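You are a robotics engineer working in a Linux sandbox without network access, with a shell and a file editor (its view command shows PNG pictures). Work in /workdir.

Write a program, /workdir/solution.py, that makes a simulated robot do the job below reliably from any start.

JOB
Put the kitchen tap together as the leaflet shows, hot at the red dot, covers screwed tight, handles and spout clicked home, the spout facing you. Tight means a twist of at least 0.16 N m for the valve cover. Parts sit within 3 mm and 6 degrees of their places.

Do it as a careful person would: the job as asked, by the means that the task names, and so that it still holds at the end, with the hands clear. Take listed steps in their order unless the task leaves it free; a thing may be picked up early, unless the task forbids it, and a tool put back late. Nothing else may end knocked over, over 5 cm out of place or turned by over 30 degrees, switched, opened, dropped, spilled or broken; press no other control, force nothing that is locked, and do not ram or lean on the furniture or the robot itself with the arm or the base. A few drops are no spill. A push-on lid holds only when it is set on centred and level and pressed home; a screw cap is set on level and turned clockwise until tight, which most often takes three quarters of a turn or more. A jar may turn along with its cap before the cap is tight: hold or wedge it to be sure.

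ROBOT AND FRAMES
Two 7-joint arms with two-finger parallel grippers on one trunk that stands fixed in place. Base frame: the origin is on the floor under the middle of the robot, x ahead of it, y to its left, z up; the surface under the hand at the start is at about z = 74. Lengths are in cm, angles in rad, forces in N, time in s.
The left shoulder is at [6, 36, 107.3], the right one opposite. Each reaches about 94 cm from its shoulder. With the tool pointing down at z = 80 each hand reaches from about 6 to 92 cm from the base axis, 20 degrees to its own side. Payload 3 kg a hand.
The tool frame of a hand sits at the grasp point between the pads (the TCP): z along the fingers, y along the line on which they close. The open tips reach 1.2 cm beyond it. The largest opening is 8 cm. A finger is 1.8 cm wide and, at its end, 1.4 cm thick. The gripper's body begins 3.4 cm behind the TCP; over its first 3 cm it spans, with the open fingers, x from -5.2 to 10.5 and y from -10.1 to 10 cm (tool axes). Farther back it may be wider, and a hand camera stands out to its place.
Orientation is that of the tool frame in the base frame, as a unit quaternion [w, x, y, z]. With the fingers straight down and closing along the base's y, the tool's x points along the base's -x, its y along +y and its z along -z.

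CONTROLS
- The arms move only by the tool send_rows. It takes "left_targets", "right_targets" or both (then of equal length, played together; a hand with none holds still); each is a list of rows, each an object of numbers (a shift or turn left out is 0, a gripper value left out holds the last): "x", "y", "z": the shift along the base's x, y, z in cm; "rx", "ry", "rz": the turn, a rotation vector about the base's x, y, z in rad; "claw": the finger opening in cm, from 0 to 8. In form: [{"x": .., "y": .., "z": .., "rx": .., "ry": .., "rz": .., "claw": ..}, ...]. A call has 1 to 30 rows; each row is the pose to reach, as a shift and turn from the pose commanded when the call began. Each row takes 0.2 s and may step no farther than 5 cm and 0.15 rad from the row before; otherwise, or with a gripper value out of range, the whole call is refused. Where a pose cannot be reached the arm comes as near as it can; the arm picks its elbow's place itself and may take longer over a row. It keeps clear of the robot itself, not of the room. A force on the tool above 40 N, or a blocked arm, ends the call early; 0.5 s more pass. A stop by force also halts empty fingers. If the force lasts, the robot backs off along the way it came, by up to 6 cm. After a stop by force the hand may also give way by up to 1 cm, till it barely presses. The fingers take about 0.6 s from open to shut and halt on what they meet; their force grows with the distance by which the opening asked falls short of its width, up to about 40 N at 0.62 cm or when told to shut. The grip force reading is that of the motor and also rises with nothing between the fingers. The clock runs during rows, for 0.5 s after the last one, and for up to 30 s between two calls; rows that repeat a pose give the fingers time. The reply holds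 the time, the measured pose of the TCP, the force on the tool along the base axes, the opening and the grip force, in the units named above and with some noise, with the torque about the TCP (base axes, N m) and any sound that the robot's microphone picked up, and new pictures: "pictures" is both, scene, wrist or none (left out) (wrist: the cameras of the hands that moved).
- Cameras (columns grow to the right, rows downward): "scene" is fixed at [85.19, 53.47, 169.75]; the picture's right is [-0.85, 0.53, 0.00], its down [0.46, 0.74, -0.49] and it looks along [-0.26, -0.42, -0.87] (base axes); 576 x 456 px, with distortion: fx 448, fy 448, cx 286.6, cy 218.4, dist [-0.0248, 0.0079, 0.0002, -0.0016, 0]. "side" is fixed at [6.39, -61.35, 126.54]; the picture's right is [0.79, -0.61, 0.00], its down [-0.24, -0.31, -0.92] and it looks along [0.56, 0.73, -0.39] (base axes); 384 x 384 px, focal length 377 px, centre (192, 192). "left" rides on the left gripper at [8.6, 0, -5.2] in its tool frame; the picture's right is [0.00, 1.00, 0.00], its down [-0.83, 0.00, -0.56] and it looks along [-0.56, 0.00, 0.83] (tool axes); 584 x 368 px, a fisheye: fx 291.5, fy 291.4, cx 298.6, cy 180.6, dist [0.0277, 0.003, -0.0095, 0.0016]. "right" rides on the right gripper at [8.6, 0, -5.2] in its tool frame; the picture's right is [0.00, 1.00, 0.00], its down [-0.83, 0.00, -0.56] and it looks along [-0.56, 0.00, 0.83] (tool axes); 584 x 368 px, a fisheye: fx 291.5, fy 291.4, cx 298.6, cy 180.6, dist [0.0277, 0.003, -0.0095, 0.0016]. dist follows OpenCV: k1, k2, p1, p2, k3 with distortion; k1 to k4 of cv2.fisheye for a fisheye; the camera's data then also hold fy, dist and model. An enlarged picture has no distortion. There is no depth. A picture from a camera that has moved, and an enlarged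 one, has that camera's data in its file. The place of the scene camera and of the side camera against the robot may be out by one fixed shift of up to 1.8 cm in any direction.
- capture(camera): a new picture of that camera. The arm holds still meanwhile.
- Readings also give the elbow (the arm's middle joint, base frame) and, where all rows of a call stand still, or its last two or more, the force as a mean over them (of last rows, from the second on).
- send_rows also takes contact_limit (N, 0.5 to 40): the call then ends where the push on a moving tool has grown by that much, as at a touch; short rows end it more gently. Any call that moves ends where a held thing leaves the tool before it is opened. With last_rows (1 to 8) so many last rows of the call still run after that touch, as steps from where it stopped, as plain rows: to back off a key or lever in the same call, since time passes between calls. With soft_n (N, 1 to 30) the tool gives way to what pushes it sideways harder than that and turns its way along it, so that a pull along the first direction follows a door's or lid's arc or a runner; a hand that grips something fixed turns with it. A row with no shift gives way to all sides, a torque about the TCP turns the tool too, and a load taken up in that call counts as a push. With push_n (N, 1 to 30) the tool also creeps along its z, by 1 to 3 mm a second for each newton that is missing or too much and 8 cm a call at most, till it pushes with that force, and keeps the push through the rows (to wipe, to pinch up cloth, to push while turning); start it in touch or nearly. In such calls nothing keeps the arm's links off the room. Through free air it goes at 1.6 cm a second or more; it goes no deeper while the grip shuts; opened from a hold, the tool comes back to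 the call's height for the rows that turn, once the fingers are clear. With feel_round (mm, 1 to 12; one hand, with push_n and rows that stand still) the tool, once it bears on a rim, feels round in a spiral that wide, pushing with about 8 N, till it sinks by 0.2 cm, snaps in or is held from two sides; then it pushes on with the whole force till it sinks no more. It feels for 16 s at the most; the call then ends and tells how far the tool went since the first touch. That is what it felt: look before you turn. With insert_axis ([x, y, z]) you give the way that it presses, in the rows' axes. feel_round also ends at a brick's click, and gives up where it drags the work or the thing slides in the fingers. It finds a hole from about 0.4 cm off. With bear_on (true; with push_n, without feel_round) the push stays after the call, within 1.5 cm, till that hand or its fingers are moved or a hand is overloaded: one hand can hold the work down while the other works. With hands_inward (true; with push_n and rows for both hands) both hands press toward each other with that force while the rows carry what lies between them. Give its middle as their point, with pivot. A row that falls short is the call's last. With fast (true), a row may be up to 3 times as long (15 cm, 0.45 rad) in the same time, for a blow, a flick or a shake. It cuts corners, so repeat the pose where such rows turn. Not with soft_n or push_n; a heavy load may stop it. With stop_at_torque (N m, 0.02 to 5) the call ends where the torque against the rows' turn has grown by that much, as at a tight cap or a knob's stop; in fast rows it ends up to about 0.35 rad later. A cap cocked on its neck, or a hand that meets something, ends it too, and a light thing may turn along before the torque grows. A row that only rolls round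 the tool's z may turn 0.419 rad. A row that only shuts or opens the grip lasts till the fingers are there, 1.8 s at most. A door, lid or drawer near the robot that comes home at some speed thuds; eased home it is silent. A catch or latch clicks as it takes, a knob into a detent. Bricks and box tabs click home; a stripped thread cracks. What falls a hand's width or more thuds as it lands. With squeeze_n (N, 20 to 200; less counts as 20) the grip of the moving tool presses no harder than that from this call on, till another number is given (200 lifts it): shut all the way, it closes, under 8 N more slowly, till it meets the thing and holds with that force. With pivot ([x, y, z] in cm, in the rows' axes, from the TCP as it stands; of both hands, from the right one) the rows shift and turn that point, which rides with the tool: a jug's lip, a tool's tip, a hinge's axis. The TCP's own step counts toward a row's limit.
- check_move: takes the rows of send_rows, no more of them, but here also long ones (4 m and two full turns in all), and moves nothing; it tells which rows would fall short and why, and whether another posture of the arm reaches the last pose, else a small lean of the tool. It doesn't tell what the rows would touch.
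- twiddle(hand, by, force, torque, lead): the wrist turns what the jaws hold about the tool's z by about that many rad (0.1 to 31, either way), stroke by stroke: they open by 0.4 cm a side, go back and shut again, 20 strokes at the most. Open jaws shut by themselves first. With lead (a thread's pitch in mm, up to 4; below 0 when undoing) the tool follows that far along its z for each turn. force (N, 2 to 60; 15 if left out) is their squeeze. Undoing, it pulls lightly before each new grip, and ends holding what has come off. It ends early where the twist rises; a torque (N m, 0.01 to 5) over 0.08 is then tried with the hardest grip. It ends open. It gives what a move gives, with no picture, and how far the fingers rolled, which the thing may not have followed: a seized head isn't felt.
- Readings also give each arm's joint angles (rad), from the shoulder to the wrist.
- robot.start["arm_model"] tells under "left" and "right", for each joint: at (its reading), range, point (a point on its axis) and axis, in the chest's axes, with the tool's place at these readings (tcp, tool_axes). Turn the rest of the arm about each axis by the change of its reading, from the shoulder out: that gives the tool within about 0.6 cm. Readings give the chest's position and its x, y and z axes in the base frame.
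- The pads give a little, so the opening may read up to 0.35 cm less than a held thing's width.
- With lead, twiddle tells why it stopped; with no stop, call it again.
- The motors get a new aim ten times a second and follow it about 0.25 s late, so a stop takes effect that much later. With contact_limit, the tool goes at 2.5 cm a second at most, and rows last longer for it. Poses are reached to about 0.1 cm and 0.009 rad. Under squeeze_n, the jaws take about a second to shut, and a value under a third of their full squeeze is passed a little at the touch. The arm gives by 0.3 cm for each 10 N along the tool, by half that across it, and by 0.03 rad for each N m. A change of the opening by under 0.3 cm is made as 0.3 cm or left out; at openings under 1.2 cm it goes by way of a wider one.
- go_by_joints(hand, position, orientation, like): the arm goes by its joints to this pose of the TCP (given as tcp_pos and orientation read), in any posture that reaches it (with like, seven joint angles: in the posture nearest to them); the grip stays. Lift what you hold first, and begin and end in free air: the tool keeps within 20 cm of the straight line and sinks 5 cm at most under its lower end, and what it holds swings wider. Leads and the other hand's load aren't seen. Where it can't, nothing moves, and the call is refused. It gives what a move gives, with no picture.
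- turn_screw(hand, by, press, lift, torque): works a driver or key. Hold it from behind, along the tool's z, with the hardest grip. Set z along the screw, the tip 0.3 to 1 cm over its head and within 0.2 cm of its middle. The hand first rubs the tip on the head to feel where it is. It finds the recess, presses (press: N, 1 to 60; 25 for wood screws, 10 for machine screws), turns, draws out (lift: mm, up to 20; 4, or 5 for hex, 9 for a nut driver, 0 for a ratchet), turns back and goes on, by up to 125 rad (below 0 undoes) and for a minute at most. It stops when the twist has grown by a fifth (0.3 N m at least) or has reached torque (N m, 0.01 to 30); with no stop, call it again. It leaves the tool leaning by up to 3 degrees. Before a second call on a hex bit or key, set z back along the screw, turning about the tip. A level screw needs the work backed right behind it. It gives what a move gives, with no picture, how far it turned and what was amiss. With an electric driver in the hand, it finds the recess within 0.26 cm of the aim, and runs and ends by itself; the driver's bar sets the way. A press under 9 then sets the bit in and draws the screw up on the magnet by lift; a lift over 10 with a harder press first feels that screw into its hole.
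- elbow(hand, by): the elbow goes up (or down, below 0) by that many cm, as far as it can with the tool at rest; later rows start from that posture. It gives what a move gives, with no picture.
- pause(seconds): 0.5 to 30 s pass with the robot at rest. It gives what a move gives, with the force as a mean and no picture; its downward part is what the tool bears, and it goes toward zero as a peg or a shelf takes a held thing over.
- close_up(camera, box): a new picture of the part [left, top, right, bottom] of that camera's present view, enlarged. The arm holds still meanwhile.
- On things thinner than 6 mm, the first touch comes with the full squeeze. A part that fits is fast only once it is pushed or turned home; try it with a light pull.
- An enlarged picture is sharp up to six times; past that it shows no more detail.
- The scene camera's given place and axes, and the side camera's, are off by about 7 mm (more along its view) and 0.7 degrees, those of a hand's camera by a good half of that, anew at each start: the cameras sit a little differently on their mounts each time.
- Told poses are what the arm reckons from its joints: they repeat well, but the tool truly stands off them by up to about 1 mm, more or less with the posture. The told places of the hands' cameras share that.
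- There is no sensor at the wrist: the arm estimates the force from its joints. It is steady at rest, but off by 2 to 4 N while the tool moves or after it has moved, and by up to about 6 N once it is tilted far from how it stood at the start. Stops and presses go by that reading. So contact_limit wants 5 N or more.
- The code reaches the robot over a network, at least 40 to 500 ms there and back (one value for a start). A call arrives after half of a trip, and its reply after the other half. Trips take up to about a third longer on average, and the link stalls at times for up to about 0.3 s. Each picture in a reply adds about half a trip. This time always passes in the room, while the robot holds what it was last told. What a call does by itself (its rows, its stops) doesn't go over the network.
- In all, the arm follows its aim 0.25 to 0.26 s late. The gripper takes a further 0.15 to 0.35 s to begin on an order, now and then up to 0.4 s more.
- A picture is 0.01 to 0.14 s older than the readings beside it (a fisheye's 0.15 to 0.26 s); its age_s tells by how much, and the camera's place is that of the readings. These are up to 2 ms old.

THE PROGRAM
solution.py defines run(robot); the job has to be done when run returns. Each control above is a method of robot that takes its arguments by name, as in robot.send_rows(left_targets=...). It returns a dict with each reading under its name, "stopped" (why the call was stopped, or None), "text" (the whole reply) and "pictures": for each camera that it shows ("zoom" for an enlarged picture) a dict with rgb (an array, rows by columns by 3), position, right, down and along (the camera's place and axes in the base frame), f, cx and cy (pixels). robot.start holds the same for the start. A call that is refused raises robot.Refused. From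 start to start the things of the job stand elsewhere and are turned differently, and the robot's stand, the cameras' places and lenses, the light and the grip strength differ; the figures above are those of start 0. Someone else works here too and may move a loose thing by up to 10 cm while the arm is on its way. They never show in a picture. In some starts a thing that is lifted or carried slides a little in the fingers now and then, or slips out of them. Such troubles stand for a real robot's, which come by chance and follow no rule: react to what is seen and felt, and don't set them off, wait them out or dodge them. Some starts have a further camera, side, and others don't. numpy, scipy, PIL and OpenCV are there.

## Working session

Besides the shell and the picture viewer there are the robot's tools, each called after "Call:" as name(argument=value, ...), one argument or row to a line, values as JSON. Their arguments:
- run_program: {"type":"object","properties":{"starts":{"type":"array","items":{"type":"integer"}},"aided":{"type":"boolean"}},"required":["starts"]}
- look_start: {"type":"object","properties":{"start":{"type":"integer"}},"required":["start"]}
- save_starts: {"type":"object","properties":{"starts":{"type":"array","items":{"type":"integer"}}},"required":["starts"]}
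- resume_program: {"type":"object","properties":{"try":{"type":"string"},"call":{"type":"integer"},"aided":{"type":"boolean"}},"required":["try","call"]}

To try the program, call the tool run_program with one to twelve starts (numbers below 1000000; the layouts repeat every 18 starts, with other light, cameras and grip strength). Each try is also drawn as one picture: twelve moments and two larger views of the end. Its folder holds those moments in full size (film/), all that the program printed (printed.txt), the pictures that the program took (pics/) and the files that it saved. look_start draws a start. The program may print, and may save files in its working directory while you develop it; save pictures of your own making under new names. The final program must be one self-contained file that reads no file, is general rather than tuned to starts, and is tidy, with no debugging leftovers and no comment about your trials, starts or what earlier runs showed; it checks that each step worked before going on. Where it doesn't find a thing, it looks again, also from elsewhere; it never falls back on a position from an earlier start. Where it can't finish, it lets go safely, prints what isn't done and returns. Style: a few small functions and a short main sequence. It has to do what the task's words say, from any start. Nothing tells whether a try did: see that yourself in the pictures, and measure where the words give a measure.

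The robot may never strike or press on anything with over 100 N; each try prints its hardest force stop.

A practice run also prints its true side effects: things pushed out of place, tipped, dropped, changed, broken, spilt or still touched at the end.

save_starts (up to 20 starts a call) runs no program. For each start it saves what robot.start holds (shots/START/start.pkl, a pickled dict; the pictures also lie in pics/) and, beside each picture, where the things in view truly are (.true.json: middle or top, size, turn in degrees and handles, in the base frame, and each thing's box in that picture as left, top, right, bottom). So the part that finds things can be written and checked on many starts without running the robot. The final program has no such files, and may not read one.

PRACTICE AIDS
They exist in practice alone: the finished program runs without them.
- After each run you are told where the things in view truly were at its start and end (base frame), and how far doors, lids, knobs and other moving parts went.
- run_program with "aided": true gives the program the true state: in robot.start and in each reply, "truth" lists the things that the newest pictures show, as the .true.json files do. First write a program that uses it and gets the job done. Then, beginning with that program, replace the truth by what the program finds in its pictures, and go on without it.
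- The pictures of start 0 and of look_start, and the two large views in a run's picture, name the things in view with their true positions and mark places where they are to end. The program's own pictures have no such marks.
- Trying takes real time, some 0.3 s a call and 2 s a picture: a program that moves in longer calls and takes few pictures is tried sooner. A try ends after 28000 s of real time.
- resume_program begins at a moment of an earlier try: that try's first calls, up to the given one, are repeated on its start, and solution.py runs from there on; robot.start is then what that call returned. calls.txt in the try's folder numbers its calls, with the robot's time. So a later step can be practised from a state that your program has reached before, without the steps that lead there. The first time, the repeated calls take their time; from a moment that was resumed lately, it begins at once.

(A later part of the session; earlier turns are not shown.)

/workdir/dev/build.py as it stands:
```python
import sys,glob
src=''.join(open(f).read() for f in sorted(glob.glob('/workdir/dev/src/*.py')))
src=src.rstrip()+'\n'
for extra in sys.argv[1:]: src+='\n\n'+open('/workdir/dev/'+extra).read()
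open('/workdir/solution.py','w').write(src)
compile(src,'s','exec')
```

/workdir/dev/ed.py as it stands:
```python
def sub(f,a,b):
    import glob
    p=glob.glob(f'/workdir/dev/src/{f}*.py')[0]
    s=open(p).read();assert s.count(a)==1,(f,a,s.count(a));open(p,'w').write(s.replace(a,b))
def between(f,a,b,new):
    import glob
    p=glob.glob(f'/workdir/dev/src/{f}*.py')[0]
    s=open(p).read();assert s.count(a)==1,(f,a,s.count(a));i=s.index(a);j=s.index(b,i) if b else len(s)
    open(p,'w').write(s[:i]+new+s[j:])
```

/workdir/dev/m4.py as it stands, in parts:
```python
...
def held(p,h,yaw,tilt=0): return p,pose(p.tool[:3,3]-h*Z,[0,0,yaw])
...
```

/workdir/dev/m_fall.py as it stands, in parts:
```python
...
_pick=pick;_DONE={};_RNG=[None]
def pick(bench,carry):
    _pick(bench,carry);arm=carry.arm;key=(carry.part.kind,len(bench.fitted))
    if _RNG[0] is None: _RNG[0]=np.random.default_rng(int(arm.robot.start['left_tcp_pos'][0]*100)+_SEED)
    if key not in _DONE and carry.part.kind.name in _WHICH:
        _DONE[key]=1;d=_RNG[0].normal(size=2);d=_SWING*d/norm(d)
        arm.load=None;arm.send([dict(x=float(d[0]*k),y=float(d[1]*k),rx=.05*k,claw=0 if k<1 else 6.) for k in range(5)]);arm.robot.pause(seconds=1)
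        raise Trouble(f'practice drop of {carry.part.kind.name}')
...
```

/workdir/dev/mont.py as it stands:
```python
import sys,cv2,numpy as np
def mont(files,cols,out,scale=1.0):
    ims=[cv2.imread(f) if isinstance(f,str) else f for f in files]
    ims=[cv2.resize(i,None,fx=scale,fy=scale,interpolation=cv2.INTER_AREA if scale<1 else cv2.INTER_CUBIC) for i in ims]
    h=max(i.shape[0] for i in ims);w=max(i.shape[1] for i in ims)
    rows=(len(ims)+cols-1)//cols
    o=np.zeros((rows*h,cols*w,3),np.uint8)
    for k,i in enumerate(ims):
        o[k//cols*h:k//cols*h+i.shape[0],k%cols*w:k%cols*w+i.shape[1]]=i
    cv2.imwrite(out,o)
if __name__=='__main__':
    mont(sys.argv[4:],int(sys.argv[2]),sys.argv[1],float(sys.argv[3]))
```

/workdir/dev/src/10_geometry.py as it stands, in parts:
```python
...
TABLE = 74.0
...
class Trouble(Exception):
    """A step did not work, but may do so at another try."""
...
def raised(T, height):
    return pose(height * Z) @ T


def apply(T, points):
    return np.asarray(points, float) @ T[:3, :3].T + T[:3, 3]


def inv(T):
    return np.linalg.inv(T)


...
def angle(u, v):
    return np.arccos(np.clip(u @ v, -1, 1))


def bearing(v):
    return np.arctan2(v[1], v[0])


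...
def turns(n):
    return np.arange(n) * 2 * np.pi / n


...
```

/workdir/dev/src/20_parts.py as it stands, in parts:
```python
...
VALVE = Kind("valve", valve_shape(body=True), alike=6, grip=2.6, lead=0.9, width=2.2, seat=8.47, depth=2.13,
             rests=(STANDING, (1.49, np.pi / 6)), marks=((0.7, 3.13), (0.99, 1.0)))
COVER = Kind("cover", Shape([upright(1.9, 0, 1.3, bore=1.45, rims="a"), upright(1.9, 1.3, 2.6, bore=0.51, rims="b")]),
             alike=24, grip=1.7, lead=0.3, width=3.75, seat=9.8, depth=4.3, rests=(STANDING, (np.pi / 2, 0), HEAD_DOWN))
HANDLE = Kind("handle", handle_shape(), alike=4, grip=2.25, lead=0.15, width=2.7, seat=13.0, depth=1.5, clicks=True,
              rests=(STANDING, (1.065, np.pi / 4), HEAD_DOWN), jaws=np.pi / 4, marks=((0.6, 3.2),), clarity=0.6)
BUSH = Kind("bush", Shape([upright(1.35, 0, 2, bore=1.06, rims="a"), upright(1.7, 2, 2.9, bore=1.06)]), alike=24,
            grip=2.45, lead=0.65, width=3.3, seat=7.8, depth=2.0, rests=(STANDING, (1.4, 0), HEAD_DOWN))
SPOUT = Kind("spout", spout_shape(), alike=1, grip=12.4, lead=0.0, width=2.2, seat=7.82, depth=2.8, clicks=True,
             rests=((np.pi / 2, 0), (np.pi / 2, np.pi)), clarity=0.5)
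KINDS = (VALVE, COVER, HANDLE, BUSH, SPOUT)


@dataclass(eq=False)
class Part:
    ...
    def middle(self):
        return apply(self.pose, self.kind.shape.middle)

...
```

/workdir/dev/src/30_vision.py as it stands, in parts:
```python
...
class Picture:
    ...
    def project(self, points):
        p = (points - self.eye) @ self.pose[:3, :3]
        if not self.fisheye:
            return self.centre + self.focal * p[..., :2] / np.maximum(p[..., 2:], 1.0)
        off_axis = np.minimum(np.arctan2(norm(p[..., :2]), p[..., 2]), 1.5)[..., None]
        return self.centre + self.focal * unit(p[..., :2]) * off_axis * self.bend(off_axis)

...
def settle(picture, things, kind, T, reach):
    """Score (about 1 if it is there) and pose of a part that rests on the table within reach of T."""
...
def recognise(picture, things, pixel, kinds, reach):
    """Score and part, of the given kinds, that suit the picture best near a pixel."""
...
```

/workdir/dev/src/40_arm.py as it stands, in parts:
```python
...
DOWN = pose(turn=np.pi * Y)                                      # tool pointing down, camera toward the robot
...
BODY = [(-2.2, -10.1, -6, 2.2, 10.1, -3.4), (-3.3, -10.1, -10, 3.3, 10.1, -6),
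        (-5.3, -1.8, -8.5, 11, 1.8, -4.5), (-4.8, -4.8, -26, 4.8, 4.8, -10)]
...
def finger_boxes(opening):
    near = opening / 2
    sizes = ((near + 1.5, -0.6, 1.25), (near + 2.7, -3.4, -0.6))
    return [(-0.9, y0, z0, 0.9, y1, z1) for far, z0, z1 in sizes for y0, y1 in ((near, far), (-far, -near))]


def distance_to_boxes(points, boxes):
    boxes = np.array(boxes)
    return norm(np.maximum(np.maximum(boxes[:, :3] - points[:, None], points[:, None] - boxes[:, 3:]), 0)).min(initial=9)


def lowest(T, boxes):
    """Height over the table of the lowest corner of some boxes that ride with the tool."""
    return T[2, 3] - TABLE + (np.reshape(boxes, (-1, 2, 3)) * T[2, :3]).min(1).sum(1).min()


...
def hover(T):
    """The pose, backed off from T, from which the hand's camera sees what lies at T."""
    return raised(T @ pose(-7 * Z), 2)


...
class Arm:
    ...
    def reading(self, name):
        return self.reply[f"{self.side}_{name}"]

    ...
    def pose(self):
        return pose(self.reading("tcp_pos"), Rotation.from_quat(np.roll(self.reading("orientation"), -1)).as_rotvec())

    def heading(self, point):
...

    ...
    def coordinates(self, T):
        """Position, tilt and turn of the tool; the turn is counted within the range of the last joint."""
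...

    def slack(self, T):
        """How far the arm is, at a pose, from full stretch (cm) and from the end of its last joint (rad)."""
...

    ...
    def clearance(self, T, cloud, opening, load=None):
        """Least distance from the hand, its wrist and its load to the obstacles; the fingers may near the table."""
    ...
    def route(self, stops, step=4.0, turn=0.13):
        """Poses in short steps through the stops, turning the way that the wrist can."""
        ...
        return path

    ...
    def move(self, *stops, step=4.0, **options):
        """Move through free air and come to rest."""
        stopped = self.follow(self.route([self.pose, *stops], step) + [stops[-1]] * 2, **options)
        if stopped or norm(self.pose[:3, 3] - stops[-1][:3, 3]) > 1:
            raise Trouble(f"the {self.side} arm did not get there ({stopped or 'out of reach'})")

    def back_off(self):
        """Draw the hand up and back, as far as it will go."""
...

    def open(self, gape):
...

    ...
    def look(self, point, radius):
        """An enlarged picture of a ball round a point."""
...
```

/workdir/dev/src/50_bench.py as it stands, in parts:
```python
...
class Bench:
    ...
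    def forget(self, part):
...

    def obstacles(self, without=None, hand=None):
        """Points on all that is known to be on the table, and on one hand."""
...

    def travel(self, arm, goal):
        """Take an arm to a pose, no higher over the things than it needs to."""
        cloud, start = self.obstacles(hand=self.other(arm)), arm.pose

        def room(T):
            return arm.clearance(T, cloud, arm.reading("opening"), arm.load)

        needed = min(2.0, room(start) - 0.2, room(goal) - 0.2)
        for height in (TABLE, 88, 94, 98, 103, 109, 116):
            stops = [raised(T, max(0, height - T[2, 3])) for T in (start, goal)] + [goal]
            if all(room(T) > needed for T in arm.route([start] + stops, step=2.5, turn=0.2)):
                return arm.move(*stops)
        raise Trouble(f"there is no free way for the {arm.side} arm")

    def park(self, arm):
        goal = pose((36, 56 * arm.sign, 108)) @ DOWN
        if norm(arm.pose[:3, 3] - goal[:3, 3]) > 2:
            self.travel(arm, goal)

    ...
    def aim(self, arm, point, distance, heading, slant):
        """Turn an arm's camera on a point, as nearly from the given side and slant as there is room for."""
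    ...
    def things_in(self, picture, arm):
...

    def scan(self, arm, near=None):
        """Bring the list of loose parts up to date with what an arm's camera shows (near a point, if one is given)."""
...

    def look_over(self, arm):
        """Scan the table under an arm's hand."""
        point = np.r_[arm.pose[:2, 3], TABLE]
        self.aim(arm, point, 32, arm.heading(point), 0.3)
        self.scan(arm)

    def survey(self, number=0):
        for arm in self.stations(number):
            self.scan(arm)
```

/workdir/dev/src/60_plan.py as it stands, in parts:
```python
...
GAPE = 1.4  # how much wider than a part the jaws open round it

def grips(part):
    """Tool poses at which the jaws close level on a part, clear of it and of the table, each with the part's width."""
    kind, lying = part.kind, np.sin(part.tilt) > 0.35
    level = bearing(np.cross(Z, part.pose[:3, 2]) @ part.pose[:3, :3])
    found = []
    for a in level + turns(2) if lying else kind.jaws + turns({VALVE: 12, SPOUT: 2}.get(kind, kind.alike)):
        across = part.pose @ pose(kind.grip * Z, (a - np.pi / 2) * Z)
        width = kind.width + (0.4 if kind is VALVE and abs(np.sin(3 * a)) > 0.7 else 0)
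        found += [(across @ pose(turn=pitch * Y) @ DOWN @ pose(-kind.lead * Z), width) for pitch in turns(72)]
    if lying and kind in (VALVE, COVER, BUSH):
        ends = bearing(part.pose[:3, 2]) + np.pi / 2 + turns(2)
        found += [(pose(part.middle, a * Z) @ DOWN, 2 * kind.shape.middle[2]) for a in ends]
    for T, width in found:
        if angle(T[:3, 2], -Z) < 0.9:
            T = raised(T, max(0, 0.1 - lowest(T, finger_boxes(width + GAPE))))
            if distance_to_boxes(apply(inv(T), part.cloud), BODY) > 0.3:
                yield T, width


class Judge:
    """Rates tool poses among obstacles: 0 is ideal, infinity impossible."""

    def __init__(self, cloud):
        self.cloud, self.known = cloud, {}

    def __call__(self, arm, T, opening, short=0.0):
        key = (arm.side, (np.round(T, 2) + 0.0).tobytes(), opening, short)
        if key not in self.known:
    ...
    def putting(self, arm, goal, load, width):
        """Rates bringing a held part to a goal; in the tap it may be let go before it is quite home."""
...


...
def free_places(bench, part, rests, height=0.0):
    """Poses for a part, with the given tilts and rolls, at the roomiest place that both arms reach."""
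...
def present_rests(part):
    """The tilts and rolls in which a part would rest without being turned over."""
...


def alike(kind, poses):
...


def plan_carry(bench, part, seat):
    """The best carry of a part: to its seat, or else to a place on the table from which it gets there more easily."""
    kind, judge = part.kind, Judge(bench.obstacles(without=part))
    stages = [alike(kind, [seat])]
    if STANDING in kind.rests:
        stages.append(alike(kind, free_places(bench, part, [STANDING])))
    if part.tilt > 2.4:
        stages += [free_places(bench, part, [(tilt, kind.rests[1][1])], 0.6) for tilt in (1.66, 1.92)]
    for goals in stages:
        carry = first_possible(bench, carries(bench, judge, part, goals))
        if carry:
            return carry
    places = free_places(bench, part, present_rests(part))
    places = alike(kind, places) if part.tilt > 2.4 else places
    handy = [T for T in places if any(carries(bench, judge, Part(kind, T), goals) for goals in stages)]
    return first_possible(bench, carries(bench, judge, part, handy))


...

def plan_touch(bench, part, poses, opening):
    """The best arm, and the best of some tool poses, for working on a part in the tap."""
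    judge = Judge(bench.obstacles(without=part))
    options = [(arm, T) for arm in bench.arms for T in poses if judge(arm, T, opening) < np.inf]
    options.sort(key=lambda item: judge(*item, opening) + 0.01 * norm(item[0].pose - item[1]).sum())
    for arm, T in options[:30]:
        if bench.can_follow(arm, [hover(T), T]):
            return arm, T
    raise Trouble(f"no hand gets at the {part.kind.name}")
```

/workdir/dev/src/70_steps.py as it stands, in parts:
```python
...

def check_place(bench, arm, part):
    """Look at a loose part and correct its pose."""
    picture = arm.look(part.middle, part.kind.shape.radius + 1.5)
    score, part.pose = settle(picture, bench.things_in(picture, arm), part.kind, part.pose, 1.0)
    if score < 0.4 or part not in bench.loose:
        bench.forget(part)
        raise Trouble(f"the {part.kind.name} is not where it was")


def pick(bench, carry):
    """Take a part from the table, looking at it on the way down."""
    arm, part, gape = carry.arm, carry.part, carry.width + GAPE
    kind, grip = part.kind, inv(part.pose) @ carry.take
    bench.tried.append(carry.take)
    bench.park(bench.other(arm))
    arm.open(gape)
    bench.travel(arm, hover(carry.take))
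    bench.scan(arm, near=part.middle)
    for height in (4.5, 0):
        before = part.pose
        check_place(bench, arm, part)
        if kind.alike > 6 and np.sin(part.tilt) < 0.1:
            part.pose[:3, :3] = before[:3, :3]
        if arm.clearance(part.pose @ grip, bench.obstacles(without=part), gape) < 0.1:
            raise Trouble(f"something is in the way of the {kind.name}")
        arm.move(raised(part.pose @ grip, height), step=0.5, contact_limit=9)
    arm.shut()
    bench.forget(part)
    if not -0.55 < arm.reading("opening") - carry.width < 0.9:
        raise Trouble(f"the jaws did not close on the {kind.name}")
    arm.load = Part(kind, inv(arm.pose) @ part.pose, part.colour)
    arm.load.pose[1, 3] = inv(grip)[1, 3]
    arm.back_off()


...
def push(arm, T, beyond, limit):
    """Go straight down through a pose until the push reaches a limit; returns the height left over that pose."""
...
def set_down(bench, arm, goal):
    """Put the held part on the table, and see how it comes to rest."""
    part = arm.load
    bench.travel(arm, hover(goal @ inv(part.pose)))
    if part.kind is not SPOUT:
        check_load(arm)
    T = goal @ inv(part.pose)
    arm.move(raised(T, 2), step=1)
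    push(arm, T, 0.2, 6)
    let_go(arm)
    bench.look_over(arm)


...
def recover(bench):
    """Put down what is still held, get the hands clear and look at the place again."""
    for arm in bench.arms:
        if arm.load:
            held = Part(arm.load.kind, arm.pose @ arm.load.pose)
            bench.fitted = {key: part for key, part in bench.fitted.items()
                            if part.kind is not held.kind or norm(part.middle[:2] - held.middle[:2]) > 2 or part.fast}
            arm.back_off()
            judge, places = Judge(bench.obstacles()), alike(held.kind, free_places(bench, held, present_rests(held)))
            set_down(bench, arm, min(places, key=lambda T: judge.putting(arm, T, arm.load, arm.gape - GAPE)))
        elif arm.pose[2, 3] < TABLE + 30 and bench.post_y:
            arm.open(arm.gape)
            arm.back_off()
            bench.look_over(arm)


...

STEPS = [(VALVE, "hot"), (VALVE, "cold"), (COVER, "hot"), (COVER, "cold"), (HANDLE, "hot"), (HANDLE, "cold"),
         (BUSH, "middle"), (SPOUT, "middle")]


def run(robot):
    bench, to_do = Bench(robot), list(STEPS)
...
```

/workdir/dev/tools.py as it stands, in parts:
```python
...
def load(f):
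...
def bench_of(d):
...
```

```bash
cd /workdir/dev; cp -r src src_bak_018; python3 - <<'E'
from ed import *
between('60','def grips(part):','class Judge:','''def grips(part):
    """Tool poses at which the jaws close level on a part, clear of it and of the table, each with the part's width."""
    kind, lying = part.kind, np.sin(part.tilt) > 0.35
    level = bearing(np.cross(Z, part.pose[:3, 2]) @ part.pose[:3, :3])
    spans = []
    for a in level + turns(2) if lying else kind.jaws + turns({VALVE: 12, SPOUT: 2}.get(kind, kind.alike)):
        corners = 0.4 if kind is VALVE and abs(np.sin(3 * a)) > 0.7 else 0
        spans.append((part.pose @ pose(kind.grip * Z, (a - np.pi / 2) * Z), kind.lead, kind.width + corners))
    if lying and kind in (VALVE, COVER, BUSH):
        ends = bearing(part.pose[:3, 2]) + np.pi / 2 + turns(2)
        spans += [(pose(part.middle, a * Z), 0.2, 2 * kind.shape.middle[2]) for a in ends]
    for (across, lead, width), pitch in product(spans, turns(72)):
        T = across @ pose(turn=pitch * Y) @ DOWN @ pose(-lead * Z)
        if angle(T[:3, 2], -Z) < 0.9:
            T = raised(T, max(0, 0.1 - lowest(T, finger_boxes(width + GAPE))))
            cloud = apply(inv(T), part.cloud)
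            if distance_to_boxes(cloud, BODY) > 0.3 and distance_to_boxes(cloud, finger_boxes(width + 0.6)) > 0:
                yield T, width


''')
sub('60','''        stages += [free_places(bench, part, [(tilt, kind.rests[1][1])], 0.6) for tilt in (1.66, 1.92)]
''','''        stages.append(free_places(bench, part, [(1.66, kind.rests[1][1])], 0.6))
''')
sub('60','''def plan_touch(''','''def plan_return(bench, arm):
    """Where to put a held part back on the table: the usual way up if the hand can do that, or else as it is held."""
    part, judge, up = arm.load, Judge(bench.obstacles()), -arm.load.pose[2, :3]

    def cost(goal):
        return judge.putting(arm, goal, part, arm.gape - GAPE)

    for rest in (part.kind.rests[0], (angle(up, Z), np.arctan2(up[0], up[1]))):
        goal = min(alike(part.kind, free_places(bench, part, [rest])), key=cost)
        if cost(goal) < np.inf:
            return goal
    raise Trouble(f"there is no place to put the {part.kind.name} down")


def plan_touch(''')
sub('70','''            judge, places = Judge(bench.obstacles()), alike(held.kind, free_places(bench, held, present_rests(held)))
            set_down(bench, arm, min(places, key=lambda T: judge.putting(arm, T, arm.load, arm.gape - GAPE)))
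''','''            set_down(bench, arm, plan_return(bench, arm))
''')
sub('70','''        arm.move(raised(part.pose @ grip, height), step=0.5, contact_limit=9)
''','''        arm.move(part.pose @ grip @ pose(-distance * Z), step=0.5, contact_limit=9)
''')
sub('70','for height in (4.5, 0):','for distance in (4.5, 0):')
between('70','def check_place(','def pick(','''def check_place(bench, arm, part):
    """Look at a loose part and correct its pose."""
    kind, picture = part.kind, arm.look(part.middle, part.kind.shape.radius + 1.5)
    things = bench.things_in(picture, arm)
    score, part.pose = settle(picture, things, kind, part.pose, 1.0)
    if score < 0.4 or part not in bench.loose:
        bench.forget(part)
        raise Trouble(f"the {kind.name} is not where it was")
    if kind is not SPOUT and part.tilt > 0.3:
        better, other = recognise(picture, things, picture.project(part.middle), [kind], 1.0)
        if better > score + 0.05 and angle(other.pose[:3, 2], part.pose[:3, 2]) > 0.5:
            part.pose = other.pose
            raise Trouble(f"the {kind.name} lies another way round")


''')
sub('70','''    arm.move(raised(T, 2), step=1)
    push(arm, T, 0.2, 6)''','''    arm.move(raised(T, 2), step=0.5, contact_limit=9)
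    push(arm, T, 0.2, 6)''')
between('50','    def travel(','    def park(','''    def travel(self, arm, goal):
        """Take an arm to a pose, no higher over the things than it needs to."""
        cloud = self.obstacles(hand=self.other(arm))

        def room(T):
            return arm.clearance(T, cloud, arm.reading("opening"), arm.load)

        if room(arm.pose) < 0.5:
            arm.back_off()
        needed = np.clip(min(room(arm.pose), room(goal)) - 0.2, 0.2, 2.0)
        for height in (TABLE, 88, 94, 98, 103, 109, 116):
            stops = [raised(T, max(0, height - T[2, 3])) for T in (arm.pose, goal)] + [goal]
            if all(room(T) > needed for T in arm.route([arm.pose] + stops, step=2.5, turn=0.2)):
                return arm.move(*stops)
        raise Trouble(f"there is no free way for the {arm.side} arm")

''')
between('50','    def look_over(','    def survey(','''    def look_over(self, arm):
        """Scan the table under an arm's hand, from further sides while a part is not accounted for."""
        point = np.r_[arm.pose[:2, 3], TABLE]
        for turn in (0, 1.1, -1.1):
            self.aim(arm, point, 32, arm.heading(point) + turn * arm.sign, 0.3)
            self.scan(arm)
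            if len(self.loose) + len(self.fitted) >= len(STEPS):
                break

''')
sub('70','''STEPS = [(VALVE, "hot"), (VALVE, "cold"), (COVER, "hot"), (COVER, "cold"), (HANDLE, "hot"), (HANDLE, "cold"),
         (BUSH, "middle"), (SPOUT, "middle")]


''','')
sub('20','''KINDS = (VALVE, COVER, HANDLE, BUSH, SPOUT)
''','''KINDS = (VALVE, COVER, HANDLE, BUSH, SPOUT)
STEPS = [(VALVE, "hot"), (VALVE, "cold"), (COVER, "hot"), (COVER, "cold"), (HANDLE, "hot"), (HANDLE, "cold"),
         (BUSH, "middle"), (SPOUT, "middle")]
''')
sub('40','''            raise Trouble(f"the {self.side} arm did not get there ({stopped or 'out of reach'})")''','''            raise Trouble(f"the {self.side} arm {'met something' if stopped else 'fell short'}")''')
E
python3 - <<'E'
import os;os.chdir('/workdir/dev')
from tools import *
import time
for f in ['/workdir/runs/018_start4/021_noplan.pkl']+[f for f in sorted(glob.glob('/workdir/runs/018_start[58]/*_plan.pkl'))]:
    d=pickle.load(open(f,'rb'));b=bench_of(d)
    p=[q for q in b.loose if np.allclose(q.pose,d['part'][1])][0]
    if p.tilt<.3: continue
    t=time.time();r=plan_carry(b,p,d['args'][0]);c=lambda T:np.round(r.arm.coordinates(T)[[0,1,2,3,4,6]],1)
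    print(f[-19:-9],p.kind.name,round(np.degrees(p.tilt)),r and (r.arm.side,round(r.width,1),c(r.take),c(r.goal@inv(r.part.pose)@r.take),round(np.degrees(angle(r.goal[:3,2],Z)))),round(time.time()-t))
E
```

```text
art4/021_n valve 85 None 12
start5/016 valve 85 ('left', 2.6, array([59. , 18.4, 75.8, -0.8, -0. ,  1.6]), array([74.2,  7. , 85.8, -0.6, -0.3, -1. ]), 0) 2
start5/020 valve 85 ('right', 2.6, array([52.2, 16.9, 75.9, -0.6, -0.2,  1.9]), array([74.1,  5.9, 85.6,  0.8, -0.4,  1. ]), 0) 2
start5/041 valve 85 ('left', 2.6, array([65.7, 17.9, 75.8, -0.7, -0.2,  1.8]), array([74.2, -7.9, 85.7, -0.7, -0.4, -1. ]), 0) 1
start5/055 cover 180 ('left', 3.8, array([68.2, 44.9, 75.6,  0.4,  0. ,  1.6]), array([51. ,  5.7, 76.7,  1. , -0. , -1.6]), 95) 19
start5/076 cover 90 ('right', 3.8, array([50.2,  6. , 76.1, -0.8, -0.1,  1.7]), array([74.4, -8.7, 85.7,  0.7, -0.4,  1. ]), 0) 5
start5/097 handle 180 ('left', 2.7, array([60.2, -9.8, 75.4, -0. , -0. , -0.6]), array([45. ,  6. , 75.4, -0. , -0. , -1.3]), 180) 14
start5/103 handle 180 ('left', 2.7, array([45.8,  3.5, 75.6, -0.1,  0.4, -2.9]), array([45. ,  6. , 77. ,  1. , -0. , -1.6]), 95) 5
start5/109 handle 61 ('left', 2.7, array([45.2,  4.9, 76.2,  0.3,  0.4, -0.6]), array([74.4,  6.6, 89.4, -0.4, -0.4, -0.8]), 0) 0
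start5/112 handle 61 ('left', 2.7, array([45.2,  4.9, 76.2,  0.3,  0.4, -0.6]), array([74.4,  6.6, 89.4, -0.4, -0.4, -0.8]), 0) 0
start5/115 handle 61 ('left', 2.7, array([45.9,  5. , 76.2,  0.4,  0.4, -0.8]), array([74.4,  6.6, 89.4, -0.4, -0.4, -0.8]), 0) 0
start5/118 handle 61 ('left', 2.7, array([46. ,  5.3, 76.2,  0.4,  0.4, -0.9]), array([74.4,  6.6, 89.4, -0.4, -0.4, -0.8]), 0) 0
start5/121 handle 61 ('left', 2.7, array([46. ,  5.3, 76.2,  0.4,  0.3, -0.9]), array([74.4,  6.6, 89.4, -0.4, -0.4, -0.8]), 0) 1
start5/124 handle 61 ('left', 2.7, array([46. ,  5.2, 76.2,  0.4,  0.3, -0.9]), array([74.4,  6.6, 89.4, -0.4, -0.4, -0.8]), 0) 1
start5/127 handle 61 ('left', 2.7, array([46.2,  5.5, 76.2,  0.4,  0.4, -0.8]), array([74.4,  6.6, 89.4, -0.4, -0.4, -0.8]), 0) 1
start8/016 valve 85 ('left', 2.6, array([46.2, 35. , 75.8, -0.8, -0.1,  1.7]), array([64.1,  7.1, 85.8, -0.6, -0.4, -1. ]), 0) 2
start8/029 valve 85 ('left', np.float64(6.1), array([56.3,  6.4, 75.4, -0. , -0.1, -0.2]), array([42. , 15. , 75.4, -0.1, -0. , -1.3]), 85) 15
start8/035 valve 85 ('left', 2.6, array([42.2, 15. , 75.8, -0.2,  0.8,  0.3]), array([64.3, -7.9, 85.8, -0.6, -0.4, -1. ]), 0) 2
start8/072 cover 180 ('left', 3.8, array([82.7, 17. , 75.5, -0.1, -0.2, -0.5]), array([42. , 12.1, 75.5, -0.2, -0. , -1.3]), 180) 84
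start8/078 cover 180 ('right', 3.8, array([42.1, 11.9, 75.6,  0.4, -0. ,  1.5]), array([41.8, 12.3, 76.7, -0.9, -0.5,  2.1]), 95) 61
start8/084 cover 90 ('left', 3.8, array([42.5, 12. , 76.1,  0.7,  0.4, -1. ]), array([64.5, -8.2, 85.7, -0.7, -0.4, -1. ]), 0) 9
start8/100 handle 61 None 4
start8/103 handle 61 None 4
start8/106 handle 61 None 4
start8/109 handle 61 None 5
start8/112 handle 61 None 5
```

```bash
cd /workdir/dev; python3 - <<'E'
from tools import *
d=pickle.load(open('/workdir/runs/018_start4/021_noplan.pkl','rb'));b=bench_of(d)
p=[q for q in b.loose if np.allclose(q.pose,d['part'][1])][0];j=Judge(b.obstacles(without=p))
for arm in b.arms[1:]:
  for T,w in grips(p):
    c=arm.coordinates(T)
    if w>3 and arm.slack(T)[0]>-3: print(arm.side,w,c[3:].round(1),np.round(arm.slack(T),1),np.round(arm.slack(raised(T,4.5)),1),[round(float(arm.clearance(P,j.cloud,w+GAPE)),1) for P in (T,raised(T,3),hover(T))],round(j(arm,T,w+GAPE),1))
E
```

```text
right 6.1 [-0.1 -0.9  0.  -0.2] [3.8 1.6] [5.3 1.6] [-3.9, -0.9, 0.0] inf
right 6.1 [-0.1 -0.8  0.  -0.2] [3.9 1.6] [5.3 1.6] [-3.0, 0.0, 0.0] inf
right 6.1 [-0.1 -0.7  0.  -0.2] [3.8 1.6] [5.1 1.6] [-2.0, 0.0, 0.0] inf
right 6.1 [-0.1 -0.6  0.  -0.2] [3.5 1.6] [4.6 1.6] [-1.0, 0.0, 0.0] inf
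right 6.1 [-0.1 -0.5  0.  -0.2] [2.9 1.6] [4.  1.6] [0.0, 0.0, 0.0] inf
right 6.1 [-0.1 -0.4  0.  -0.2] [2.2 1.6] [3.1 1.6] [0.0, 0.0, 0.0] inf
right 6.1 [-0.1 -0.3  0.  -0.2] [1.2 1.6] [2.1 1.6] [0.0, 0.0, 0.2] inf
right 6.1 [-0.  -0.3  0.  -0.2] [0.1 1.6] [0.9 1.6] [0.0, 0.0, 1.2] inf
right 6.1 [-0.  -0.2  0.  -0.2] [-1.1  1.7] [-0.5  1.7] [0.0, 0.0, 2.3] inf
right 6.1 [-0.  -0.1  0.  -0.2] [-2.5  1.7] [-1.9  1.7] [0.0, 0.0, 3.3] inf
right 6.1 [-0.  -0.1  0.   3. ] [-2.5  0.9] [-1.9  0.9] [0.7, 1.8, 5.4] inf
right 6.1 [-0.  -0.2  0.   3. ] [-1.1  0.9] [-0.5  0.9] [0.3, 1.5, 5.0] inf
right 6.1 [-0.  -0.3  0.   3. ] [0.1 0.9] [0.9 0.9] [0.0, 1.2, 3.9] inf
right 6.1 [-0.1 -0.3  0.   3. ] [1.2 0.9] [2.1 0.9] [0.0, 0.9, 2.9] inf
right 6.1 [-0.1 -0.4  0.   3. ] [2.2 1. ] [3.1 1. ] [0.0, 0.7, 1.8] inf
right 6.1 [-0.1 -0.5  0.   3. ] [2.9 1. ] [4. 1.] [0.0, 0.4, 0.7] inf
right 6.1 [-0.1 -0.6  0.   3. ] [3.5 1. ] [4.6 1. ] [0.0, 0.1, 0.0] inf
right 6.1 [-0.1 -0.7  0.   3. ] [3.8 1. ] [5.1 1. ] [0.0, 0.0, 0.0] inf
right 6.1 [-0.1 -0.8  0.   3. ] [3.9 1. ] [5.3 1. ] [0.0, 0.0, 0.0] inf
right 6.1 [-0.1 -0.9  0.   3. ] [3.8 1. ] [5.3 1. ] [0.0, 0.0, 0.0] inf
```

```bash
cd /workdir/dev; python3 - <<'E'
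from ed import *
sub('60','''    if lying and kind in (VALVE, COVER, BUSH):
''','''        if lying and kind is HANDLE:
            spans.append((part.pose @ pose(0.65 * Z, (a - np.pi / 2) * Z), 0.3, 2.2))
    if lying and kind in (VALVE, COVER, BUSH):
''')
E
python3 - <<'E'
import os;os.chdir('/workdir/dev')
from tools import *
import time
for f in sorted(glob.glob('/workdir/runs/018_start8/1*_plan.pkl'))[:2]:
    d=pickle.load(open(f,'rb'));b=bench_of(d)
    p=[q for q in b.loose if np.allclose(q.pose,d['part'][1])][0]
    if p.tilt<.3: continue
    t=time.time();r=plan_carry(b,p,d['args'][0]);c=lambda T:np.round(r.arm.coordinates(T)[[0,1,2,3,4,6]],1)
    print(f[-19:-9],p.kind.name,round(np.degrees(p.tilt)),r and (r.arm.side,round(r.width,1),c(r.take),c(r.goal@inv(r.part.pose)@r.take),round(np.degrees(angle(r.goal[:3,2],Z)))),round(time.time()-t))
E
python3 build.py dbg.py
```

```text
start8/100 handle 61 ('right', 2.2, array([ 53.6, -11.6,  75.6,  -0.1,  -0.5,   3. ]), array([64.2,  6.9, 87.7, -1.1, -1.1,  2.4]), 0) 1
start8/103 handle 61 ('right', 2.2, array([ 53.6, -11.5,  75.6,  -0.1,  -0.5,   3. ]), array([64.2,  6.9, 87.7, -1.1, -1.1,  2.4]), 0) 1
```

Call:
run_program(
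  starts=[9,10,11,12,13,14,15,16,17],
)

```text
start 9: the program ran to its end; ended at 784 s after 299 calls; force stops 0; side effects: none; picture: runs/019_start9/film.png
truly, at the start (base frame, cm): hot tap valve middle [63.5, -9.5, 77.0], turned 67.0 degrees; cold tap valve middle [64.1, 8.8, 77.0], turned -17.0 degrees; spout bush middle [68.4, 21.6, 75.4], turned -141.0 degrees; valve cover middle [83.8, 22.8, 75.3], turned -159.0 degrees; hot tap handle middle [47.0, -8.3, 75.6], turned -137.0 degrees; valve cover middle [78.6, 31.9, 75.3], turned -179.0 degrees; cold tap handle middle [55.3, -27.3, 75.6], turned -136.0 degrees; tap spout middle [82.4, -38.2, 75.2], turned -154.0 degrees
truly, at the end (base frame, cm): hot tap valve middle [74.4, 1.5, 85.5], turned 31.0 degrees; cold tap valve middle [74.5, -13.5, 85.5], turned -30.0 degrees; spout bush middle [74.6, -6.0, 83.3], turned -124.0 degrees; valve cover middle [74.5, -13.5, 85.1], turned -152.0 degrees; hot tap handle middle [74.4, 1.5, 88.6], turned -90.0 degrees; valve cover middle [74.5, 1.5, 85.1], turned 150.0 degrees; cold tap handle middle [74.5, -13.5, 88.6], turned -180.0 degrees; tap spout middle [68.5, -6.0, 91.9], turned -90.0 degrees
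Trying again: the handle is not where it was.
The tap is together.

start 10: the program ran to its end; ended at 741 s after 277 calls; force stops 0; side effects: none; picture: runs/019_start10/film.png
truly, at the start (base frame, cm): hot tap valve middle [63.8, 47.8, 77.0], turned 149.0 degrees; cold tap valve middle [47.3, 23.3, 77.0], turned -106.0 degrees; spout bush middle [83.9, 32.4, 75.4], turned 14.0 degrees; valve cover middle [67.5, 39.7, 75.3], turned 172.0 degrees; hot tap handle middle [49.0, -22.8, 75.6], turned -156.0 degrees; valve cover middle [47.7, 36.4, 75.3], turned -94.0 degrees; cold tap handle middle [57.8, -21.8, 75.6], turned 88.0 degrees; tap spout middle [70.7, -16.8, 75.2], turned -121.0 degrees
truly, at the end (base frame, cm): hot tap valve middle [64.5, 16.5, 85.5], turned 96.0 degrees; cold tap valve middle [64.5, 1.5, 85.5], turned -150.0 degrees; spout bush middle [64.5, 8.9, 83.3], turned 0.0 degrees; valve cover middle [64.5, 16.5, 85.1], turned 152.0 degrees; hot tap handle middle [64.5, 16.5, 88.6], turned -89.0 degrees; valve cover middle [64.5, 1.5, 85.1], turned -120.0 degrees; cold tap handle middle [64.5, 1.5, 88.6], turned 90.0 degrees; tap spout middle [58.5, 9.1, 91.9], turned -90.0 degrees
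The tap is together.

start 11: the program ran to its end; ended at 748 s after 284 calls; force stops 0; side effects: none; picture: runs/019_start11/film.png
truly, at the start (base frame, cm): hot tap valve middle [63.8, 29.1, 77.0], turned 56.0 degrees; cold tap valve middle [53.5, 7.3, 77.0], turned -71.0 degrees; spout bush middle [86.3, 24.4, 75.4], turned -80.0 degrees; valve cover middle [82.7, 45.9, 75.3], turned -98.0 degrees; hot tap handle middle [58.1, -3.6, 75.6], turned -24.0 degrees; valve cover middle [74.9, 39.2, 75.3], turned -154.0 degrees; cold tap handle middle [66.1, -14.3, 75.6], turned 36.0 degrees; tap spout middle [82.2, -16.2, 75.2], turned -124.0 degrees
truly, at the end (base frame, cm): hot tap valve middle [74.5, 16.6, 85.5], turned 92.0 degrees; cold tap valve middle [74.5, 1.6, 85.5], turned -29.0 degrees; spout bush middle [74.5, 9.0, 83.2], turned -60.0 degrees; valve cover middle [74.5, 16.5, 85.1], turned -145.0 degrees; hot tap handle middle [74.5, 16.6, 88.6], turned 0.0 degrees; valve cover middle [74.5, 1.5, 85.1], turned -176.0 degrees; cold tap handle middle [74.5, 1.6, 88.6], turned 0.0 degrees; tap spout middle [68.5, 9.1, 91.9], turned -90.0 degrees
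The tap is together.

start 12: the program ran to its end; ended at 758 s after 278 calls; force stops 0; side effects: none; picture: runs/019_start12/film.png
truly, at the start (base frame, cm): hot tap valve middle [61.6, 27.5, 77.0], turned 63.0 degrees; cold tap valve middle [68.7, 28.6, 77.0], turned 86.0 degrees; spout bush middle [58.1, -8.2, 75.4], turned 156.0 degrees; valve cover middle [86.4, 34.2, 75.3], turned 38.0 degrees; hot tap handle middle [58.8, -16.4, 75.6], turned -65.0 degrees; valve cover middle [74.6, 37.7, 75.3], turned -62.0 degrees; cold tap handle middle [46.6, -23.1, 75.6], turned 23.0 degrees; tap spout middle [74.2, -32.4, 75.2], turned -122.0 degrees
truly, at the end (base frame, cm): hot tap valve middle [69.5, 6.5, 85.5], turned -30.0 degrees; cold tap valve middle [69.5, -8.5, 85.5], turned 89.0 degrees; spout bush middle [69.5, -0.9, 83.3], turned 158.0 degrees; valve cover middle [69.5, -8.5, 85.1], turned 2.0 degrees; hot tap handle middle [69.5, 6.5, 88.6], turned -1.0 degrees; valve cover middle [69.5, 6.5, 85.1], turned -88.0 degrees; cold tap handle middle [69.5, -8.5, 88.6], turned 0.0 degrees; tap spout middle [63.5, -1.0, 91.9], turned -90.0 degrees
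The tap is together.

start 13: the program ran to its end; ended at 1036 s after 404 calls; force stops 0; side effects: none; picture: runs/019_start13/film.png
truly, at the start (base frame, cm): hot tap valve middle [47.2, 22.3, 77.0], turned -173.0 degrees; cold tap valve middle [78.5, 26.3, 77.0], turned 89.0 degrees; spout bush middle [55.1, 9.6, 75.4], turned -127.0 degrees; valve cover middle [73.3, 48.7, 75.3], turned -20.0 degrees; hot tap handle middle [50.3, 1.9, 75.6], turned -2.0 degrees; valve cover middle [60.0, 45.5, 75.3], turned -100.0 degrees; cold tap handle middle [54.7, -11.1, 75.6], turned -99.0 degrees; tap spout middle [70.8, -16.1, 75.2], turned -119.0 degrees
truly, at the end (base frame, cm): hot tap valve middle [64.5, 21.5, 85.5], turned -150.0 degrees; cold tap valve middle [64.5, 6.6, 85.5], turned -30.0 degrees; spout bush middle [64.6, 14.0, 83.3], turned -162.0 degrees; valve cover middle [64.5, 21.5, 85.1], turned -46.0 degrees; hot tap handle middle [64.5, 21.5, 88.6], turned -1.0 degrees; valve cover middle [64.5, 6.5, 85.1], turned 105.0 degrees; cold tap handle middle [64.5, 6.6, 88.6], turned -91.0 degrees; tap spout middle [58.5, 14.0, 91.9], turned -90.0 degrees
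Trying again: the cover is not where it was.
Trying again: the cover slipped out of the fingers.
Trying again: the cover slipped out of the fingers.
Trying again: the cover slipped out of the fingers.
The tap is together.

start 14: the program ran to its end; ended at 578 s after 288 calls; force stops 0; side effects: none; picture: runs/019_start14/film.png
truly, at the start (base frame, cm): hot tap valve middle [71.1, -2.7, 77.0], turned 150.0 degrees; cold tap valve middle [76.6, 8.2, 77.0], turned 118.0 degrees; spout bush middle [50.1, -3.2, 75.4], turned 33.0 degrees; valve cover middle [78.3, 20.9, 75.3], turned 137.0 degrees; hot tap handle middle [48.6, -18.4, 75.6], turned 114.0 degrees; valve cover middle [68.4, 25.7, 75.3], turned 69.0 degrees; cold tap handle middle [42.8, -30.5, 75.6], turned 19.0 degrees; tap spout middle [72.5, -35.3, 75.2], turned -150.0 degrees
truly, at the end (base frame, cm): hot tap valve middle [71.1, -2.7, 77.0], turned 150.0 degrees; cold tap valve middle [42.0, 15.0, 77.1], turned 106.0 degrees; spout bush middle [50.1, -3.2, 75.4], turned 33.0 degrees; valve cover middle [78.3, 20.9, 75.3], turned 137.0 degrees; hot tap handle middle [48.6, -18.4, 75.6], turned 114.0 degrees; valve cover middle [68.4, 25.7, 75.3], turned 69.0 degrees; cold tap handle middle [42.8, -30.5, 75.6], turned 19.0 degrees; tap spout middle [72.5, -35.3, 75.2], turned -150.0 degrees
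Trying again: no way is found to bring the valve to its place.
Trying again: no way is found to bring the valve to its place.
Trying again: no way is found to bring the valve to its place.
Trying again: no way is found to bring the valve to its place.
Trying again: no way is found to bring the valve to its place.
Trying again: no way is found to bring the valve to its place.
Trying again: no way is found to bring the valve to its place.
Trying again: no way is found to bring the valve to its place.
Stopped: a step failed again and again. Not done: hot valve, cold valve, hot cover, cold cover, hot handle, cold handle, middle bush, middle spout

start 15: the program ran to its end; ended at 720 s after 278 calls; force stops 0; side effects: none; picture: runs/019_start15/film.png
truly, at the start (base frame, cm): hot tap valve middle [57.0, 17.1, 77.0], turned -63.0 degrees; cold tap valve middle [77.2, 17.6, 77.0], turned -52.0 degrees; spout bush middle [78.5, 37.4, 75.4], turned 133.0 degrees; valve cover middle [64.8, 49.0, 75.3], turned 175.0 degrees; hot tap handle middle [39.5, 0.8, 75.6], turned 61.0 degrees; valve cover middle [54.3, 34.6, 75.3], turned -174.0 degrees; cold tap handle middle [50.9, -22.0, 75.6], turned -84.0 degrees; tap spout middle [74.3, -22.8, 75.2], turned -119.0 degrees
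truly, at the end (base frame, cm): hot tap valve middle [64.5, 16.5, 85.5], turned -148.0 degrees; cold tap valve middle [64.5, 1.5, 85.5], turned -91.0 degrees; spout bush middle [64.5, 9.0, 83.3], turned 129.0 degrees; valve cover middle [64.5, 16.5, 85.1], turned 154.0 degrees; hot tap handle middle [64.5, 16.5, 88.6], turned 90.0 degrees; valve cover middle [64.5, 1.5, 85.1], turned 177.0 degrees; cold tap handle middle [64.5, 1.5, 88.6], turned -90.0 degrees; tap spout middle [58.5, 8.9, 91.9], turned -89.0 degrees
The tap is together.

start 16: the program ran to its end; ended at 1070 s after 394 calls; force stops 0; side effects: none; picture: runs/019_start16/film.png
truly, at the start (base frame, cm): hot tap valve middle [83.6, 0.0, 77.0], turned -109.0 degrees; cold tap valve middle [51.5, 8.4, 77.0], turned -123.0 degrees; spout bush middle [52.1, -10.3, 75.4], turned -150.0 degrees; valve cover middle [84.2, 27.2, 75.3], turned 35.0 degrees; hot tap handle middle [52.9, -19.5, 75.6], turned -35.0 degrees; valve cover middle [57.7, 9.3, 75.3], turned 162.0 degrees; cold tap handle middle [69.0, -39.4, 75.6], turned -152.0 degrees; tap spout middle [83.4, -30.2, 75.2], turned -118.0 degrees
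truly, at the end (base frame, cm): hot tap valve middle [69.5, 6.5, 85.5], turned -29.0 degrees; cold tap valve middle [69.5, -8.5, 85.5], turned -90.0 degrees; spout bush middle [69.6, -0.9, 83.3], turned -178.0 degrees; valve cover middle [69.5, 6.5, 85.1], turned -18.0 degrees; hot tap handle middle [69.5, 6.5, 88.6], turned 2.0 degrees; valve cover middle [69.5, -8.5, 85.1], turned 21.0 degrees; cold tap handle middle [69.5, -8.5, 88.6], turned 180.0 degrees; tap spout middle [63.5, -0.9, 91.9], turned -90.0 degrees
Trying again: the cover slipped out of the fingers.
Trying again: the cover slipped out of the fingers.
Trying again: the cover lies another way round.
Trying again: the cover lies another way round.
Trying again: the cover lies another way round.
The tap is together.

start 17: the program ran to its end; ended at 394 s after 141 calls; force stops 0; side effects: none; picture: runs/019_start17/film.png
truly, at the start (base frame, cm): hot tap valve middle [47.1, 10.4, 77.0], turned -33.0 degrees; cold tap valve middle [59.9, -5.7, 77.0], turned 82.0 degrees; spout bush middle [79.1, 29.2, 75.4], turned 159.0 degrees; valve cover middle [71.5, 28.0, 75.3], turned -123.0 degrees; hot tap handle middle [61.8, -21.2, 75.6], turned 22.0 degrees; valve cover middle [72.5, 35.1, 75.3], turned 1.0 degrees; cold tap handle middle [56.1, -33.2, 75.6], turned -163.0 degrees; tap spout middle [77.7, -31.5, 75.2], turned -129.0 degrees; tap leaflet middle [95.0, 12.2, 87.3], turned -87.0 degrees
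truly, at the end (base frame, cm): hot tap valve middle [69.5, 6.6, 85.5], turned -31.0 degrees; cold tap valve middle [60.9, -0.9, 75.2], turned -39.0 degrees; spout bush middle [79.1, 29.2, 75.4], turned 159.0 degrees; valve cover middle [71.5, 28.0, 75.3], turned -123.0 degrees; hot tap handle middle [61.8, -21.2, 75.6], turned 22.0 degrees; valve cover middle [72.5, 35.1, 75.3], turned 1.0 degrees; cold tap handle middle [56.1, -33.2, 75.6], turned -163.0 degrees; tap spout middle [77.7, -31.5, 75.2], turned -129.0 degrees
Trying again: the valve slipped out of the fingers.
Trying again: no way is found to bring the valve to its place.
Trying again: no way is found to bring the valve to its place.
Trying again: no way is found to bring the valve to its place.
Trying again: no way is found to bring the valve to its place.
Trying again: no way is found to bring the valve to its place.
Trying again: no way is found to bring the valve to its place.
Trying again: no way is found to bring the valve to its place.
Stopped: a step failed again and again. Not done: cold valve, hot cover, cold cover, hot handle, cold handle, middle bush, middle spout
```

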